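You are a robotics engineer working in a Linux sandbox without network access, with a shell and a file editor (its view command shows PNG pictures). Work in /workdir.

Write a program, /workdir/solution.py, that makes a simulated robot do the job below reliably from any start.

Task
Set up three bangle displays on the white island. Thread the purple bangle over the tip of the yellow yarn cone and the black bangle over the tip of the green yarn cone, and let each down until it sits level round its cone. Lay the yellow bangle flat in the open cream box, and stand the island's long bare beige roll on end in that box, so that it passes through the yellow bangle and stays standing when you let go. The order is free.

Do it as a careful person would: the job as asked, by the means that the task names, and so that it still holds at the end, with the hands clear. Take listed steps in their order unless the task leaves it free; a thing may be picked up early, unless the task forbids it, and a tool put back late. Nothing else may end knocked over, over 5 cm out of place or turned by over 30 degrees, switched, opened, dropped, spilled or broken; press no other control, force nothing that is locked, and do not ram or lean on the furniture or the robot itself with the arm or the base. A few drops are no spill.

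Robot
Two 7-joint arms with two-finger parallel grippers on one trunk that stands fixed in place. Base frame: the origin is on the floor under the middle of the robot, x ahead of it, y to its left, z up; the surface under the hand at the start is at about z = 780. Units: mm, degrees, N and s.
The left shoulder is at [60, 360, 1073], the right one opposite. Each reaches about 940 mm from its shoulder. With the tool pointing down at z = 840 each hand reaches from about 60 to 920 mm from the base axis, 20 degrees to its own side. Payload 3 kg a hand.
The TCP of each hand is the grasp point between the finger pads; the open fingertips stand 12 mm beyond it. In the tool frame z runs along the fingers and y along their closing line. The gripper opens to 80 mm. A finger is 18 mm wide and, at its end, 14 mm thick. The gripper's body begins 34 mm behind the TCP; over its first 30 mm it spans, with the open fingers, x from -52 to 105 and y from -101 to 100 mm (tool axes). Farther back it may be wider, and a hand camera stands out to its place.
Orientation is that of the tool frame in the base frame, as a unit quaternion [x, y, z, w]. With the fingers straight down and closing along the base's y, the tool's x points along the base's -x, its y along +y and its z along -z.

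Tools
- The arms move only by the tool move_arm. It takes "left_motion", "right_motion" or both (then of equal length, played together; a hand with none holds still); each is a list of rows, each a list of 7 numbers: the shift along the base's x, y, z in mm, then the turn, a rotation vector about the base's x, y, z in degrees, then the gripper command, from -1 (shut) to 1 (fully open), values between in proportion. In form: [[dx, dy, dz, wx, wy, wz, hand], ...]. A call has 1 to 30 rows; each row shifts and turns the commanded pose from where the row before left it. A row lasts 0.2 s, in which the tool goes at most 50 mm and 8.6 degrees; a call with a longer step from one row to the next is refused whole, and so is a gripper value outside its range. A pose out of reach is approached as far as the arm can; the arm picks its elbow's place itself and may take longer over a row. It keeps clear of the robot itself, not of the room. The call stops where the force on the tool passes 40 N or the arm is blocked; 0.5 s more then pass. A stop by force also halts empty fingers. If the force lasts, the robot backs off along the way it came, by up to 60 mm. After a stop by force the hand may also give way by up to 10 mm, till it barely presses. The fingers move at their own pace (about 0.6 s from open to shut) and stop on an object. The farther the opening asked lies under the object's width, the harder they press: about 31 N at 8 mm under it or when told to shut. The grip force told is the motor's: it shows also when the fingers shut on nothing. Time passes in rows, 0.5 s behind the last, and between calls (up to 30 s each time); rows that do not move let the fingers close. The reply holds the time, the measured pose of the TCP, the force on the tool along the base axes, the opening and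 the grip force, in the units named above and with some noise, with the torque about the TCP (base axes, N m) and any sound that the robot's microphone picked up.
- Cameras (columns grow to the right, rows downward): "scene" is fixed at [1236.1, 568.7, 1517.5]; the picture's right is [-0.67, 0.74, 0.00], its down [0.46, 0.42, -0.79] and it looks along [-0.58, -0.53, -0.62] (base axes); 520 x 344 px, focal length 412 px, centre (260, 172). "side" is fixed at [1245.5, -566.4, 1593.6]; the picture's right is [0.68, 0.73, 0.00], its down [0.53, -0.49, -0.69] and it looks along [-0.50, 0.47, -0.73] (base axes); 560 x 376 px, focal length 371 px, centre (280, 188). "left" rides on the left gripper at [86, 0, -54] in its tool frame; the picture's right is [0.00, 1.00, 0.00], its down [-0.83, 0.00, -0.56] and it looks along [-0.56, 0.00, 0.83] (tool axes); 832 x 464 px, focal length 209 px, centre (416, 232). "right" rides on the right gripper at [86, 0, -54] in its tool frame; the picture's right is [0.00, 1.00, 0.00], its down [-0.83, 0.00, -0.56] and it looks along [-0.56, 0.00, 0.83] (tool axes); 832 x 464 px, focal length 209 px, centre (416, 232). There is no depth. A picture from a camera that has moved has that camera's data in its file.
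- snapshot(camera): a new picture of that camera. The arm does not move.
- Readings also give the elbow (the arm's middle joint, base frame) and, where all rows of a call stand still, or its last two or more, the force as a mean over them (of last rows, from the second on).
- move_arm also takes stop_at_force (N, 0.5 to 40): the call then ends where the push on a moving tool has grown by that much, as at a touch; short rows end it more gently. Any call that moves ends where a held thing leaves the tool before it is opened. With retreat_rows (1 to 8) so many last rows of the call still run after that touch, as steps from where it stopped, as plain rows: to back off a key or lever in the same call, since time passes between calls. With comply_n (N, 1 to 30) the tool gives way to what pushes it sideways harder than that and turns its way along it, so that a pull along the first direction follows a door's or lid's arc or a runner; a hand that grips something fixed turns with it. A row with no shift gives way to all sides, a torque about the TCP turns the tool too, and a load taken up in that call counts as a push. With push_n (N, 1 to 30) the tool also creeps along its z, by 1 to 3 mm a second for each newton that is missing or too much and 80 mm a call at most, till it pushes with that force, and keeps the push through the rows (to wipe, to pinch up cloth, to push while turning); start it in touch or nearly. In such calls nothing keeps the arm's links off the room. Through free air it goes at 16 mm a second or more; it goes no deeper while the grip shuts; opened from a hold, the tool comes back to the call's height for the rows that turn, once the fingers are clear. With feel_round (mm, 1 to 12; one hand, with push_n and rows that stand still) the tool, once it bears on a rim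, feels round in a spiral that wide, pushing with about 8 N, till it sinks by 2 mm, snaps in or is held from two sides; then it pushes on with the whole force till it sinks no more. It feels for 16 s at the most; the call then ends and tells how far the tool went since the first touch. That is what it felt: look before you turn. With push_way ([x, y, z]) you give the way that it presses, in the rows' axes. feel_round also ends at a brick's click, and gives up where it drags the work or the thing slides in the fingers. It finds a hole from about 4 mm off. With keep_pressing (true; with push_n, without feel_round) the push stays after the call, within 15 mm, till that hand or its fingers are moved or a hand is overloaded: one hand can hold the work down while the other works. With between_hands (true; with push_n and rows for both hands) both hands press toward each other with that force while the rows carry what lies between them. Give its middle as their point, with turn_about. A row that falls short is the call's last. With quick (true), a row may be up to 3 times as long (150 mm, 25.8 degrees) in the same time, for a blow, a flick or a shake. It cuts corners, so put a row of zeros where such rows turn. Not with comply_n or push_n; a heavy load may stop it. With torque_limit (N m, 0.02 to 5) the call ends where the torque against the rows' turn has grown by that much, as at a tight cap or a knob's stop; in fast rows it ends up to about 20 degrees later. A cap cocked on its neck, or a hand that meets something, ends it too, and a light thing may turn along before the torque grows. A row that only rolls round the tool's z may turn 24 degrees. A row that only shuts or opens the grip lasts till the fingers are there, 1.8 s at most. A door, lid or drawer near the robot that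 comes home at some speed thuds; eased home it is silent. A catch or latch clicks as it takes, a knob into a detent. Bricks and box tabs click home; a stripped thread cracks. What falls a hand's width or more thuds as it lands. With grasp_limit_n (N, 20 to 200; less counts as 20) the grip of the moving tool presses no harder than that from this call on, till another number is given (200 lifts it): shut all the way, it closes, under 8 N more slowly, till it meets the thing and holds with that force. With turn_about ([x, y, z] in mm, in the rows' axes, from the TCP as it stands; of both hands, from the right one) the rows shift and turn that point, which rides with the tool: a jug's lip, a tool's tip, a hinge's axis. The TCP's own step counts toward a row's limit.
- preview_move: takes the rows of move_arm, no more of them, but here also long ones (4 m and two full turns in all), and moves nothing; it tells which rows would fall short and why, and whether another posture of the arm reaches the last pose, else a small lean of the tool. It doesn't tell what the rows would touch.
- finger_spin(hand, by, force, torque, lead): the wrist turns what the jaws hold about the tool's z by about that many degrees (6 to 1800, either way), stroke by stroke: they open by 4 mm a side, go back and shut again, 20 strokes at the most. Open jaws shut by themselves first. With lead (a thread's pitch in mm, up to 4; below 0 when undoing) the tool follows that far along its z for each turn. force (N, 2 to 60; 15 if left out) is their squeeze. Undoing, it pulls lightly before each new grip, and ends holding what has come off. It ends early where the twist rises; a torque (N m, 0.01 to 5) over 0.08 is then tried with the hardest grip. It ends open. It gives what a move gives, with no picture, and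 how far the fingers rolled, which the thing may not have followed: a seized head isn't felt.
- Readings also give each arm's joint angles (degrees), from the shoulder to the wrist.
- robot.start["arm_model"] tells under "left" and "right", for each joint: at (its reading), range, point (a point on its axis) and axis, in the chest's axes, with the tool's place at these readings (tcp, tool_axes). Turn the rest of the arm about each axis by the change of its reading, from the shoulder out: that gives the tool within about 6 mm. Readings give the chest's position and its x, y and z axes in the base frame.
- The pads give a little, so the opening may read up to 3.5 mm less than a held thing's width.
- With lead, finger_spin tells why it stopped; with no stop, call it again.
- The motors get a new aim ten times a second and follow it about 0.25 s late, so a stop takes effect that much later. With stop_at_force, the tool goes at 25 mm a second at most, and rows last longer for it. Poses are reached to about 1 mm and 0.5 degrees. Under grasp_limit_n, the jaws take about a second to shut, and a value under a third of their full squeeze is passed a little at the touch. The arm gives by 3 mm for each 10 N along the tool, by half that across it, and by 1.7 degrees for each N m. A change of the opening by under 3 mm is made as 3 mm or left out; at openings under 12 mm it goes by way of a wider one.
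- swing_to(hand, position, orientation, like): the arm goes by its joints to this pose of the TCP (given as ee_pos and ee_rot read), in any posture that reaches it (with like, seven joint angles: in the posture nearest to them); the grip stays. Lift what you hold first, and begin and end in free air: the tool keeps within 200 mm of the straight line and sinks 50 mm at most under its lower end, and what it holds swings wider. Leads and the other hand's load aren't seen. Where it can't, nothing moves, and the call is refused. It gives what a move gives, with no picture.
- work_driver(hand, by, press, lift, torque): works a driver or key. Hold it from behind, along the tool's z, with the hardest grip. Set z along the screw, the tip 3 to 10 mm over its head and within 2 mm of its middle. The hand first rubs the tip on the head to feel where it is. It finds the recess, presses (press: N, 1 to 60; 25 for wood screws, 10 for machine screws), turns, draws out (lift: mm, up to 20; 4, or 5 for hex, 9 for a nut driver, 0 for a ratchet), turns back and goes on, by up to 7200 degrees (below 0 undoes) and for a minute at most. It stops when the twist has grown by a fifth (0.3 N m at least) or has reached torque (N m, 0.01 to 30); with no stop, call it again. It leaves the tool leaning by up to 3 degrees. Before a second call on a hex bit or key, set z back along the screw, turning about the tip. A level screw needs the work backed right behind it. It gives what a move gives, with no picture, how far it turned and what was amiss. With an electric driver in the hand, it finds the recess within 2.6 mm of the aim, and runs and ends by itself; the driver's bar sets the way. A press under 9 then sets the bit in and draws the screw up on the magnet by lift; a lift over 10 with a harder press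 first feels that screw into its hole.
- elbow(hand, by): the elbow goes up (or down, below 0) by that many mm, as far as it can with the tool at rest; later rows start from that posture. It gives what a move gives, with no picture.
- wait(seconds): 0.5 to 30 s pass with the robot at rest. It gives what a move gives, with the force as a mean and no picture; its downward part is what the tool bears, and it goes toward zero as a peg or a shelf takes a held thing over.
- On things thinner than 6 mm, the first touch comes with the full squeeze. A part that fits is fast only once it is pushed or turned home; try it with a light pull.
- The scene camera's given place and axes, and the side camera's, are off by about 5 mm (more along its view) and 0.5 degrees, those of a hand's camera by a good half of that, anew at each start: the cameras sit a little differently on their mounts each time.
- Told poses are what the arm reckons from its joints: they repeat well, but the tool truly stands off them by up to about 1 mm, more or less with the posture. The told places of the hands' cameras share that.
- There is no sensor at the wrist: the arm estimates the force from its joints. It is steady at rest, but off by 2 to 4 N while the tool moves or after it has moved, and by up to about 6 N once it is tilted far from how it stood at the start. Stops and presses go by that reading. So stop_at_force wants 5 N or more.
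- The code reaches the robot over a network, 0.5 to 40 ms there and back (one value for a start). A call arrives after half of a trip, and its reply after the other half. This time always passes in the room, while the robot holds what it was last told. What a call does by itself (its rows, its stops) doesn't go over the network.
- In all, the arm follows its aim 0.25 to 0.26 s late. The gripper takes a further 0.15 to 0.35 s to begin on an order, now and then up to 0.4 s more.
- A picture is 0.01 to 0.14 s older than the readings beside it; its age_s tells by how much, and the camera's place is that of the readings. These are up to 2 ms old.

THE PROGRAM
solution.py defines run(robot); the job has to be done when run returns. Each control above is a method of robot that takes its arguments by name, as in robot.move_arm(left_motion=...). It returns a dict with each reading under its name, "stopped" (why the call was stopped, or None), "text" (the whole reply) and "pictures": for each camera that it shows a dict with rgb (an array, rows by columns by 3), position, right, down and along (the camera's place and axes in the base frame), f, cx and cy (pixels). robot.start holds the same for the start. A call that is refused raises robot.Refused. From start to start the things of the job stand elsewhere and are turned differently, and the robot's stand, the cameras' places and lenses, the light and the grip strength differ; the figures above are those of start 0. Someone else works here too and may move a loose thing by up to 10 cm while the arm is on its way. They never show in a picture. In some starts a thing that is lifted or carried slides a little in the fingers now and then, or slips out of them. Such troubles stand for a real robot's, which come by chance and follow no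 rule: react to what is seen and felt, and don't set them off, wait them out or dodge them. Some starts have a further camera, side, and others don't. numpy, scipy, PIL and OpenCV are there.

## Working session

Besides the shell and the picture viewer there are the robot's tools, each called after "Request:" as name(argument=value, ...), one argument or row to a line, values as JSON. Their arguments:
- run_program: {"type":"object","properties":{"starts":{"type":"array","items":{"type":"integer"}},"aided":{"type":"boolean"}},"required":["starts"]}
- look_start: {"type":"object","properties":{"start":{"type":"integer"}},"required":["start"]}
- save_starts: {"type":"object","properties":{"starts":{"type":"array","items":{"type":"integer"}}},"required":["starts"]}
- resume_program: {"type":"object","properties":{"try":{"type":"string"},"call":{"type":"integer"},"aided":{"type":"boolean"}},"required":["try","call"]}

Start 0 reads:
t: 0.0
left_ee_pos: [596.4, 148.5, 1155.7]
left_ee_rot: [0.003, 1.0, 0.002, 0.002]
left_ft_force: [0.0, 0.0, 0.0]
left_moment: [0.0, 0.0, 0.0]
left_gripper_width: 80.0
left_finger_force: 0.0
left_joint angles: [14.4, 2.5, 7.3, 102.9, -0.6, 74.5, 21.6]
left_elbow: [149.8, 325.9, 1384.9]
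right_ee_pos: [592.9, -338.3, 1102.9]
right_ee_rot: [0.0, 1.0, 0.0, 0.0]
right_ft_force: [0.0, 0.0, 0.0]
right_moment: [0.0, 0.0, 0.0]
right_gripper_width: 80.0
right_finger_force: 0.0
right_joint angles: [2.9, -3.8, -0.6, 118.2, -0.1, 65.5, 2.4]
right_elbow: [121.0, -358.1, 1394.1]
chest position: [-0.0, 0.1, 1072.9]
chest axes: [[1.0, -0.0002, 0.0], [0.0002, 1.0, 0.0], [0.0, 0.0, 1.0]]
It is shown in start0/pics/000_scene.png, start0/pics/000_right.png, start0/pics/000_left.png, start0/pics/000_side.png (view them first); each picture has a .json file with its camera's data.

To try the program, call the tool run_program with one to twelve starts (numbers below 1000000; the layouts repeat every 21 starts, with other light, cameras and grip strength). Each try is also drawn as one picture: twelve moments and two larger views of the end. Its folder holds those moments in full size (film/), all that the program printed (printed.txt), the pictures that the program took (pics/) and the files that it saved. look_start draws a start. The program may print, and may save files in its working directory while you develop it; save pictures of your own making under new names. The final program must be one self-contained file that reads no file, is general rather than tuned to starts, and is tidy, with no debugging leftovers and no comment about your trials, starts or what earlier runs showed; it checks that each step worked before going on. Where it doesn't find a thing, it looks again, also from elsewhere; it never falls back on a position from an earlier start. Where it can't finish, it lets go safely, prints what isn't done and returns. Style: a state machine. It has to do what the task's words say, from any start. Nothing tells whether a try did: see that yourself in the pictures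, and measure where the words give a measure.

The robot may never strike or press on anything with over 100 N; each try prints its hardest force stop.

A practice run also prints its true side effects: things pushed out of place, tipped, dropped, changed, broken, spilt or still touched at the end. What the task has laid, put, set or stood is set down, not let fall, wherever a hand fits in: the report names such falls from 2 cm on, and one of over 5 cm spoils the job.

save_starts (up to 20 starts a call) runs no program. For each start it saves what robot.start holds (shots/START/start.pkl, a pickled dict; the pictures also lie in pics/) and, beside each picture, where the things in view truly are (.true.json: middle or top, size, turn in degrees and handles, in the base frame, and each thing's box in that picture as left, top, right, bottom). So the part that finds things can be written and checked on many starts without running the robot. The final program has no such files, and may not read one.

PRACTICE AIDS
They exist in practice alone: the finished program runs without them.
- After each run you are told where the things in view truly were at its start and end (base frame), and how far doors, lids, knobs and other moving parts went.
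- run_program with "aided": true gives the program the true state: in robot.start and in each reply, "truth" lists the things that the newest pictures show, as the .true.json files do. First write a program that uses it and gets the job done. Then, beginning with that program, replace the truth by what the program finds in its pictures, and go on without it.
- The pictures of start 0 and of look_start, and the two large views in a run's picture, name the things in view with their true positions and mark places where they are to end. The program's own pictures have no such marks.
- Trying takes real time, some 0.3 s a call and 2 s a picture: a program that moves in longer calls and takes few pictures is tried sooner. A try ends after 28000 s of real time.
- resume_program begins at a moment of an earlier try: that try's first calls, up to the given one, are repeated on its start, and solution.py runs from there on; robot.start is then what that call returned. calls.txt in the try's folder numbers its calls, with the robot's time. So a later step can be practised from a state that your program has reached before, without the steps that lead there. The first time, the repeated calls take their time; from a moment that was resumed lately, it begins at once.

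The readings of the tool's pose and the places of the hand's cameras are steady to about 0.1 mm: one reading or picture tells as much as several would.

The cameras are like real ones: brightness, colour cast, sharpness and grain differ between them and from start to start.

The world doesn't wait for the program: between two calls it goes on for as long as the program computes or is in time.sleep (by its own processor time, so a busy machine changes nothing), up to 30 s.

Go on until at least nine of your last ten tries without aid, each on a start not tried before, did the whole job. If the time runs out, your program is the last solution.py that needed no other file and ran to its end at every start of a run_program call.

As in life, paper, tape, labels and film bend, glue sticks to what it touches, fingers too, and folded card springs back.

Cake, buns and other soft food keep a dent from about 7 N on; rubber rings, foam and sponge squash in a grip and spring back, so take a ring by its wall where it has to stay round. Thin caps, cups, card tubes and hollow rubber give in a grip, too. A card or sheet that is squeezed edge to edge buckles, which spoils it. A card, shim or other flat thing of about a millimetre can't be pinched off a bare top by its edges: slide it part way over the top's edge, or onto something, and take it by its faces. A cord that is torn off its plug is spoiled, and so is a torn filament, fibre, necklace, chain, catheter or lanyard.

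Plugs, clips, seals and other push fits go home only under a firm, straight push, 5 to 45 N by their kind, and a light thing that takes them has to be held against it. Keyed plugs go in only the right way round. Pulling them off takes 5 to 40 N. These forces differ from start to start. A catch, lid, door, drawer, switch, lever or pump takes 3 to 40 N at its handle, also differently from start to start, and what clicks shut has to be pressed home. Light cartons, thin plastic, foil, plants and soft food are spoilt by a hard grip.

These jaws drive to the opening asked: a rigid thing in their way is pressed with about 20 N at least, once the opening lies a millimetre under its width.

```bash
cd /workdir; ls -laR . | head -50; cat start0/pics/*.json; nproc; python3 -c "import cv2, scipy, numpy; print(cv2.__version__, scipy.__version__, numpy.__version__)"
```

```text
.:
total 16
drwxr-xr-x  4 agent agent 4096 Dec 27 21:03 .
drwxr-xr-x 22 root  root  4096 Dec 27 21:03 ..
drwxr-xr-x  2 agent agent 4096 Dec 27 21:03 pics
drwxr-xr-x  3 agent agent 4096 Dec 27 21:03 start0

./pics:
total 8
drwxr-xr-x 2 agent agent 4096 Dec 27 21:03 .
drwxr-xr-x 4 agent agent 4096 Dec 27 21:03 ..

./start0:
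total 12
drwxr-xr-x 3 agent agent 4096 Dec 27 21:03 .
drwxr-xr-x 4 agent agent 4096 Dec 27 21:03 ..
drwxr-xr-x 2 agent agent 4096 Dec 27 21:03 pics

./start0/pics:
total 1660
drwxr-xr-x 2 agent agent   4096 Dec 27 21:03 .
drwxr-xr-x 3 agent agent   4096 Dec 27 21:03 ..
-rw-r--r-- 1 agent agent    191 Jan  1  1970 000_left.json
-rw-r--r-- 1 agent agent 548983 Jan  1  1970 000_left.png
-rw-r--r-- 1 agent agent    196 Jan  1  1970 000_right.json
-rw-r--r-- 1 agent agent 463292 Jan  1  1970 000_right.png
-rw-r--r-- 1 agent agent    196 Jan  1  1970 000_scene.json
-rw-r--r-- 1 agent agent 309706 Jan  1  1970 000_scene.png
-rw-r--r-- 1 agent agent    195 Jan  1  1970 000_side.json
-rw-r--r-- 1 agent agent 342708 Jan  1  1970 000_side.png
{"position": [510.1, 149.1, 1209.2], "right": [0.005, 1.0, 0.004], "down": [0.8253, -0.0064, 0.5647], "along": [0.5647, 0.0004, -0.8253], "f": 209.0, "cx": 416.0, "cy": 232.0, "age_s": 0.041}{"position": [506.0, -338.9, 1157.1], "right": [0.0006, 1.0, -0.0003], "down": [0.8268, -0.0003, 0.5626], "along": [0.5626, -0.0005, -0.8268], "f": 209.0, "cx": 416.0, "cy": 232.0, "age_s": 0.038}{"position": [1236.1, 568.7, 1517.5], "right": [-0.6731, 0.7396, 0.0], "down": [0.457, 0.4159, -0.7862], "along": [-0.5815, -0.5292, -0.6179], "f": 411.7, "cx": 260.0, "cy": 172.0, "age_s": 0.097}{"position": [1245.5, -566.4, 1593.6], "right": [0.6788, 0.7344, 0.0], "down": [0.534, -0.4935, -0.6865], "along": [-0.5042, 0.466, -0.7271], "f": 370.6, "cx": 280.0, "cy": 188.0, "age_s": 0.066}2
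4.12.0 1.16.1 2.3.5
```

View /workdir/start0/pics/000_scene.png

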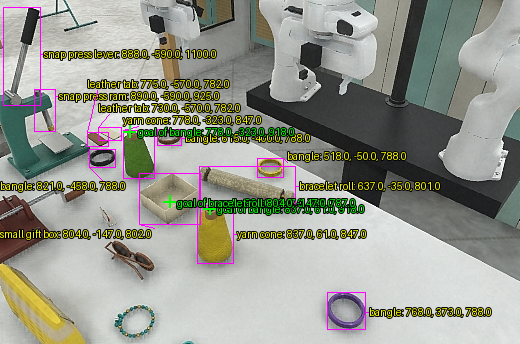

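View /workdir/start0/pics/000_side.png

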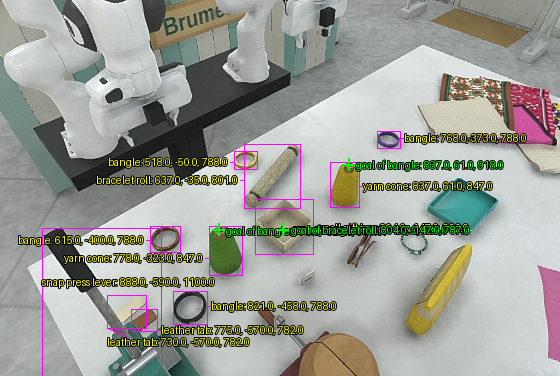

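View /workdir/start0/pics/000_left.png

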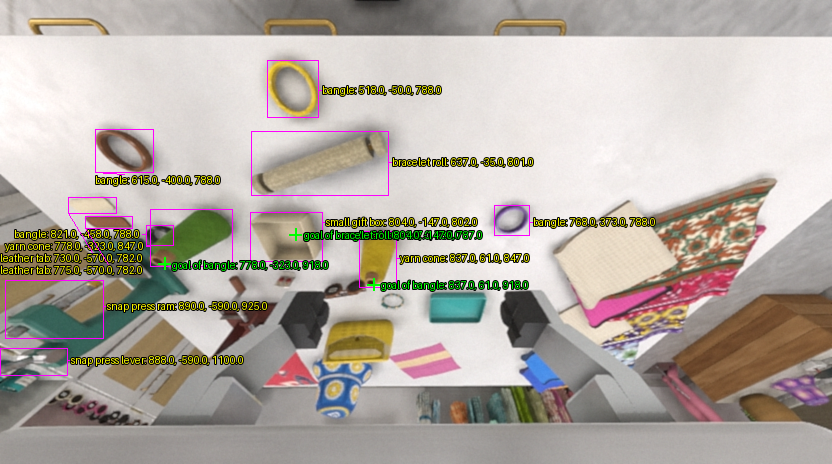

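View /workdir/start0/pics/000_right.png

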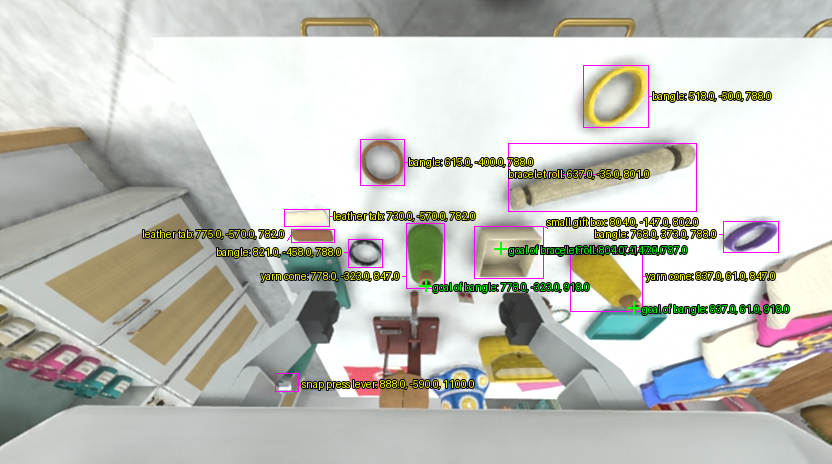

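Request:
save_starts(
  starts=[0,1,2,3,4,5,6,7,8,9,10,11,12,13,14,15,16,17,18,19],
)

```text
shots/0: start.pkl, pics/000_scene.true.json, pics/000_right.true.json, pics/000_left.true.json, pics/000_side.true.json
shots/1: start.pkl, pics/000_scene.true.json, pics/000_right.true.json, pics/000_left.true.json, pics/000_side.true.json
shots/2: start.pkl, pics/000_scene.true.json, pics/000_right.true.json, pics/000_left.true.json, pics/000_side.true.json
shots/3: start.pkl, pics/000_scene.true.json, pics/000_right.true.json, pics/000_left.true.json, pics/000_side.true.json
shots/4: start.pkl, pics/000_scene.true.json, pics/000_right.true.json, pics/000_left.true.json, pics/000_side.true.json
shots/5: start.pkl, pics/000_scene.true.json, pics/000_right.true.json, pics/000_left.true.json, pics/000_side.true.json
shots/6: start.pkl, pics/000_scene.true.json, pics/000_right.true.json, pics/000_left.true.json, pics/000_side.true.json
shots/7: start.pkl, pics/000_scene.true.json, pics/000_right.true.json, pics/000_left.true.json, pics/000_side.true.json
shots/8: start.pkl, pics/000_scene.true.json, pics/000_right.true.json, pics/000_left.true.json, pics/000_side.true.json
shots/9: start.pkl, pics/000_scene.true.json, pics/000_right.true.json, pics/000_left.true.json, pics/000_side.true.json
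shots/10: start.pkl, pics/000_scene.true.json, pics/000_right.true.json, pics/000_left.true.json, pics/000_side.true.json
shots/11: start.pkl, pics/000_scene.true.json, pics/000_right.true.json, pics/000_left.true.json, pics/000_side.true.json
shots/12: start.pkl, pics/000_scene.true.json, pics/000_right.true.json, pics/000_left.true.json, pics/000_side.true.json
shots/13: start.pkl, pics/000_scene.true.json, pics/000_right.true.json, pics/000_left.true.json, pics/000_side.true.json
shots/14: start.pkl, pics/000_scene.true.json, pics/000_right.true.json, pics/000_left.true.json, pics/000_side.true.json
shots/15: start.pkl, pics/000_scene.true.json, pics/000_right.true.json, pics/000_left.true.json, pics/000_side.true.json
shots/16: start.pkl, pics/000_scene.true.json, pics/000_right.true.json, pics/000_left.true.json, pics/000_side.true.json
shots/17: start.pkl, pics/000_scene.true.json, pics/000_right.true.json, pics/000_left.true.json, pics/000_side.true.json
shots/18: start.pkl, pics/000_scene.true.json, pics/000_right.true.json, pics/000_left.true.json, pics/000_side.true.json
shots/19: start.pkl, pics/000_scene.true.json, pics/000_right.true.json, pics/000_left.true.json, pics/000_side.true.json
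```

Request:
save_starts(
  starts=[20,21,22,23,24,25,26,27,28,29,30,31,32,33,34,35,36,37,38,39],
)

```text
shots/20: start.pkl, pics/000_scene.true.json, pics/000_right.true.json, pics/000_left.true.json, pics/000_side.true.json
shots/21: start.pkl, pics/000_scene.true.json, pics/000_right.true.json, pics/000_left.true.json, pics/000_side.true.json
shots/22: start.pkl, pics/000_scene.true.json, pics/000_right.true.json, pics/000_left.true.json, pics/000_side.true.json
shots/23: start.pkl, pics/000_scene.true.json, pics/000_right.true.json, pics/000_left.true.json, pics/000_side.true.json
shots/24: start.pkl, pics/000_scene.true.json, pics/000_right.true.json, pics/000_left.true.json, pics/000_side.true.json
shots/25: start.pkl, pics/000_scene.true.json, pics/000_right.true.json, pics/000_left.true.json, pics/000_side.true.json
shots/26: start.pkl, pics/000_scene.true.json, pics/000_right.true.json, pics/000_left.true.json, pics/000_side.true.json
shots/27: start.pkl, pics/000_scene.true.json, pics/000_right.true.json, pics/000_left.true.json, pics/000_side.true.json
shots/28: start.pkl, pics/000_scene.true.json, pics/000_right.true.json, pics/000_left.true.json, pics/000_side.true.json
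shots/29: start.pkl, pics/000_scene.true.json, pics/000_right.true.json, pics/000_left.true.json, pics/000_side.true.json
shots/30: start.pkl, pics/000_scene.true.json, pics/000_right.true.json, pics/000_left.true.json, pics/000_side.true.json
shots/31: start.pkl, pics/000_scene.true.json, pics/000_right.true.json, pics/000_left.true.json, pics/000_side.true.json
shots/32: start.pkl, pics/000_scene.true.json, pics/000_right.true.json, pics/000_left.true.json, pics/000_side.true.json
shots/33: start.pkl, pics/000_scene.true.json, pics/000_right.true.json, pics/000_left.true.json, pics/000_side.true.json
shots/34: start.pkl, pics/000_scene.true.json, pics/000_right.true.json, pics/000_left.true.json, pics/000_side.true.json
shots/35: start.pkl, pics/000_scene.true.json, pics/000_right.true.json, pics/000_left.true.json, pics/000_side.true.json
shots/36: start.pkl, pics/000_scene.true.json, pics/000_right.true.json, pics/000_left.true.json, pics/000_side.true.json
shots/37: start.pkl, pics/000_scene.true.json, pics/000_right.true.json, pics/000_left.true.json, pics/000_side.true.json
shots/38: start.pkl, pics/000_scene.true.json, pics/000_right.true.json, pics/000_left.true.json, pics/000_side.true.json
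shots/39: start.pkl, pics/000_scene.true.json, pics/000_right.true.json, pics/000_left.true.json, pics/000_side.true.json
```

```bash
cd /workdir; ls shots/0 shots/0/pics shots/1/pics; cat shots/0/pics/000_scene.true.json; echo; python3 -c "
import pickle,numpy as np
d=pickle.load(open('shots/0/start.pkl','rb'))
for k,v in d.items():
    if k=='pictures':
        for c,p in v.items(): print(c,{a:(b if a!='rgb' else (b.shape,b.dtype)) for a,b in p.items()})
    else: print(k,repr(v))
"
```

```text
shots/0:
pics
start.pkl

shots/0/pics:
000_left.json
000_left.png
000_left.true.json
000_right.json
000_right.png
000_right.true.json
000_scene.json
000_scene.png
000_scene.true.json
000_side.json
000_side.png
000_side.true.json

shots/1/pics:
000_left.json
000_left.png
000_left.true.json
000_right.json
000_right.png
000_right.true.json
000_scene.json
000_scene.png
000_scene.true.json
000_side.json
000_side.png
000_side.true.json
{"time_s": 0.0, "things": [{"name": "bangle", "centre": [768.0, 373.0, 788.0], "size": [78.0, 78.0, 16.0], "yaw": -121.0, "tilt": 0, "foot_top_z": [780.0, 796.0], "box": [327, 292, 365, 329]}, {"name": "yarn cone", "centre": [837.0, 61.0, 847.0], "size": [78.0, 78.0, 135.0], "yaw": -102.0, "tilt": 0, "foot_top_z": [780.0, 915.0], "box": [197, 205, 233, 263]}, {"name": "bangle", "centre": [821.0, -458.0, 788.0], "size": [78.0, 78.0, 16.0], "yaw": 64.0, "tilt": 0, "foot_top_z": [780.0, 796.0], "box": [89, 149, 115, 167]}, {"name": "yarn cone", "centre": [778.0, -323.0, 847.0], "size": [78.0, 78.0, 135.0], "yaw": 38.0, "tilt": 0, "foot_top_z": [780.0, 915.0], "box": [123, 130, 154, 178]}, {"name": "bangle", "centre": [518.0, -50.0, 788.0], "size": [78.0, 78.0, 16.0], "yaw": 95.0, "tilt": 0, "foot_top_z": [780.0, 796.0], "box": [257, 158, 283, 177]}, {"name":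 "small gift box", "centre": [804.0, -147.0, 802.0], "size": [110.0, 110.0, 45.0], "yaw": 91.0, "tilt": 0, "foot_top_z": [780.0, 825.0], "box": [139, 173, 200, 224]}, {"name": "bracelet roll", "centre": [637.0, -35.0, 801.0], "size": [270.0, 42.0, 42.0], "yaw": 107.0, "tilt": 0, "foot_top_z": [780.0, 822.0], "box": [199, 166, 295, 207]}, {"name": "bangle", "centre": [615.0, -400.0, 788.0], "size": [78.0, 78.0, 16.0], "yaw": -90.0, "tilt": 0, "foot_top_z": [780.0, 796.0], "box": [157, 129, 181, 145]}, {"name": "snap press lever", "centre": [888.0, -590.0, 1100.0], "handles": [[850.0, -590.0, 1159.0]], "moves": "turns", "axis": [0.0, -1.0, 0.0], "pivot": [955.0, -590.0, 996.0], "now": -0.0, "shut_open": [0.0, 48.0], "box": [3, 7, 40, 105]}, {"name": "leather tab", "centre": [730.0, -570.0, 782.0], "size": [90.0, 32.0, 4.0], "yaw": -84.0, "tilt": 0, "foot_top_z": [780.0, 784.0], "box": [98, 127, 121, 140]}, {"name": "snap press ram", "centre": [890.0, -590.0, 925.0], "moves": "slides", "axis": [0.0, 0.0, -1.0], "now": -0.0, "shut_open": [0.0, 40.0], "box": [34, 89, 55, 131]}, {"name": "leather tab", "centre": [775.0, -570.0, 782.0], "size": [90.0, 32.0, 4.0], "yaw": -90.0, "tilt": 0, "foot_top_z": [780.0, 784.0], "box": [87, 132, 108, 146]}]}
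stopped None
text 't: 0.0\nleft_ee_pos: [596.4, 148.5, 1155.7]\nleft_ee_rot: [0.003, 1.0, 0.002, 0.002]\nleft_ft_force: [0.0, 0.0, 0.0]\nleft_moment: [0.0, 0.0, 0.0]\nleft_gripper_width: 80.0\nleft_finger_force: 0.0\nleft_joint angles: [14.4, 2.5, 7.3, 102.9, -0.6, 74.5, 21.6]\nleft_elbow: [149.8, 325.9, 1384.9]\nright_ee_pos: [592.9, -338.3, 1102.9]\nright_ee_rot: [0.0, 1.0, 0.0, 0.0]\nright_ft_force: [0.0, 0.0, 0.0]\nright_moment: [0.0, 0.0, 0.0]\nright_gripper_width: 80.0\nright_finger_force: 0.0\nright_joint angles: [2.9, -3.8, -0.6, 118.2, -0.1, 65.5, 2.4]\nright_elbow: [121.0, -358.1, 1394.1]\nchest position: [-0.0, 0.1, 1072.9]\nchest axes: [[1.0, -0.0002, 0.0], [0.0002, 1.0, 0.0], [0.0, 0.0, 1.0]]'
t 0.0
left_ee_pos [596.4, 148.5, 1155.7]
left_ee_rot [0.003, 1.0, 0.002, 0.002]
left_ft_force [0.0, 0.0, 0.0]
left_moment [0.0, 0.0, 0.0]
left_gripper_width 80.0
left_finger_force 0.0
left_joint angles [14.4, 2.5, 7.3, 102.9, -0.6, 74.5, 21.6]
left_elbow [149.8, 325.9, 1384.9]
right_ee_pos [592.9, -338.3, 1102.9]
right_ee_rot [0.0, 1.0, 0.0, 0.0]
right_ft_force [0.0, 0.0, 0.0]
right_moment [0.0, 0.0, 0.0]
right_gripper_width 80.0
right_finger_force 0.0
right_joint angles [2.9, -3.8, -0.6, 118.2, -0.1, 65.5, 2.4]
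right_elbow [121.0, -358.1, 1394.1]
chest position [-0.0, 0.1, 1072.9]
chest axes [[1.0, -0.0002, 0.0], [0.0002, 1.0, 0.0], [0.0, 0.0, 1.0]]
scene {'position': array([1236.1,  568.7, 1517.5]), 'right': array([-0.6731,  0.7396,  0.    ]), 'down': array([ 0.457 ,  0.4159, -0.7862]), 'along': array([-0.5815, -0.5292, -0.6179]), 'f': 411.7, 'cx': 260.0, 'cy': 172.0, 'age_s': 0.097, 'rgb': ((344, 520, 3), dtype('uint8'))}
right {'position': array([ 506. , -338.9, 1157.1]), 'right': array([ 6.e-04,  1.e+00, -3.e-04]), 'down': array([ 8.268e-01, -3.000e-04,  5.626e-01]), 'along': array([ 5.626e-01, -5.000e-04, -8.268e-01]), 'f': 209.0, 'cx': 416.0, 'cy': 232.0, 'age_s': 0.038, 'rgb': ((464, 832, 3), dtype('uint8'))}
left {'position': array([ 510.1,  149.1, 1209.2]), 'right': array([0.005, 1.   , 0.004]), 'down': array([ 0.8253, -0.0064,  0.5647]), 'along': array([ 5.647e-01,  4.000e-04, -8.253e-01]), 'f': 209.0, 'cx': 416.0, 'cy': 232.0, 'age_s': 0.041, 'rgb': ((464, 832, 3), dtype('uint8'))}
side {'position': array([1245.5, -566.4, 1593.6]), 'right': array([0.6788, 0.7344, 0.    ]), 'down': array([ 0.534 , -0.4935, -0.6865]), 'along': array([-0.5042,  0.466 , -0.7271]), 'f': 370.6, 'cx': 280.0, 'cy': 188.0, 'age_s': 0.066, 'rgb': ((376, 560, 3), dtype('uint8'))}
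arm_model {'left': {'at': [14.41, 2.5, 7.33, 102.93, -0.6, 74.52, 21.65], 'range': [[-164.0, 164.0], [-99.0, 99.0], [-164.0, 164.0], [6.0, 174.0], [-164.0, 164.0], [-33.0, 179.0], [-209.0, 119.0]], 'point': [[60.0, 360.0, 0.0], [60.0, 360.0, 0.0], [73.4, 356.6, 315.7], [149.9, 326.0, 312.1], [514.1, 180.7, 289.6], [514.1, 180.7, 289.6], [596.1, 148.3, 182.7]], 'axis': [[0.0, 0.0, -1.0], [0.2488, 0.9685, 0.0], [-0.0423, 0.0109, -0.999], [0.3703, 0.9289, -0.0056], [-0.8949, 0.3584, 0.2658], [0.3729, 0.9279, 0.0046], [-0.0028, -0.0038, 1.0]], 'slides': [False, False, False, False, False, False, False], 'tcp': [596.3, 148.7, 82.7], 'tool_axes': [[-1.0, 0.0043, -0.0028], [0.0043, 1.0, 0.0038], [0.0028, 0.0038, -1.0]]}, 'right': {'at': [2.95, -3.76, -0.6, 118.21, -0.06, 65.54, 2.35], 'range': [[-164.0, 164.0], [-99.0, 99.0], [-164.0, 164.0], [6.0, 174.0], [-164.0, 164.0], [-33.0, 179.0], [-209.0, 119.0]], 'point': [[60.0, -360.0, 0.0], [60.0, -360.0, 0.0], [39.3, -361.1, 315.3], [121.6, -357.7, 320.7], [505.0, -341.9, 236.9], [505.0, -341.9, 236.9], [592.9, -338.3, 129.9]], 'axis': [[0.0, 0.0, 1.0], [-0.0514, 0.9987, 0.0], [-0.0655, -0.0034, 0.9978], [-0.041, 0.9992, 0.0007], [0.9096, 0.0376, -0.4139], [-0.0414, 0.9991, -0.0002], [0.0002, -0.0002, -1.0]], 'slides': [False, False, False, False, False, False, False], 'tcp': [592.9, -338.3, 29.9], 'tool_axes': [[-1.0, -0.0003, -0.0002], [-0.0003, 1.0, -0.0002], [0.0002, -0.0002, -1.0]]}}
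```

```bash
cd /workdir; cat > tools_truth.py <<'E'
import json,pickle,glob,numpy as np
def truth(s):
    out={}
    for c in ['scene','side','left','right']:
        try: t=json.load(open(f'/workdir/shots/{s}/pics/000_{c}.true.json'))
        except Exception: continue
        for th in t['things']:
            k=(th['name'],tuple(th['centre']))
            out.setdefault(k,dict(th,boxes={}))['boxes'][c]=th['box']
    return list(out.values())
def start(s): return pickle.load(open(f'/workdir/shots/{s}/start.pkl','rb'))
E
python3 -c "
from tools_truth import *
for s in range(0,24):
    d=start(s)
    print('==',s,list(d['pictures']),d['left_ee_pos'],d['right_ee_pos'],d['chest position'], d['pictures']['scene']['position'],d['pictures']['scene']['f'],d['pictures']['left']['f'],d['pictures']['left']['rgb'].shape)
    for t in truth(s):
        if 'size' in t and 'leather' not in t['name']: print('   ',t['name'],t['centre'],t['size'],t['yaw'],t['foot_top_z'],list(t['boxes']))
"
```

```text
== 0 ['scene', 'right', 'left', 'side'] [596.4, 148.5, 1155.7] [592.9, -338.3, 1102.9] [-0.0, 0.1, 1072.9] [1236.1  568.7 1517.5] 411.7 209.0 (464, 832, 3)Traceback (most recent call last):
  File "<string>", line 6, in <module>
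    for t in truth(s):
             ~~~~~^^^
  File "/workdir/tools_truth.py", line 9, in truth
    out.setdefault(k,dict(th,boxes={}))['boxes'][c]=th['box']
                                                    ~~^^^^^^^
KeyError: 'box'
```

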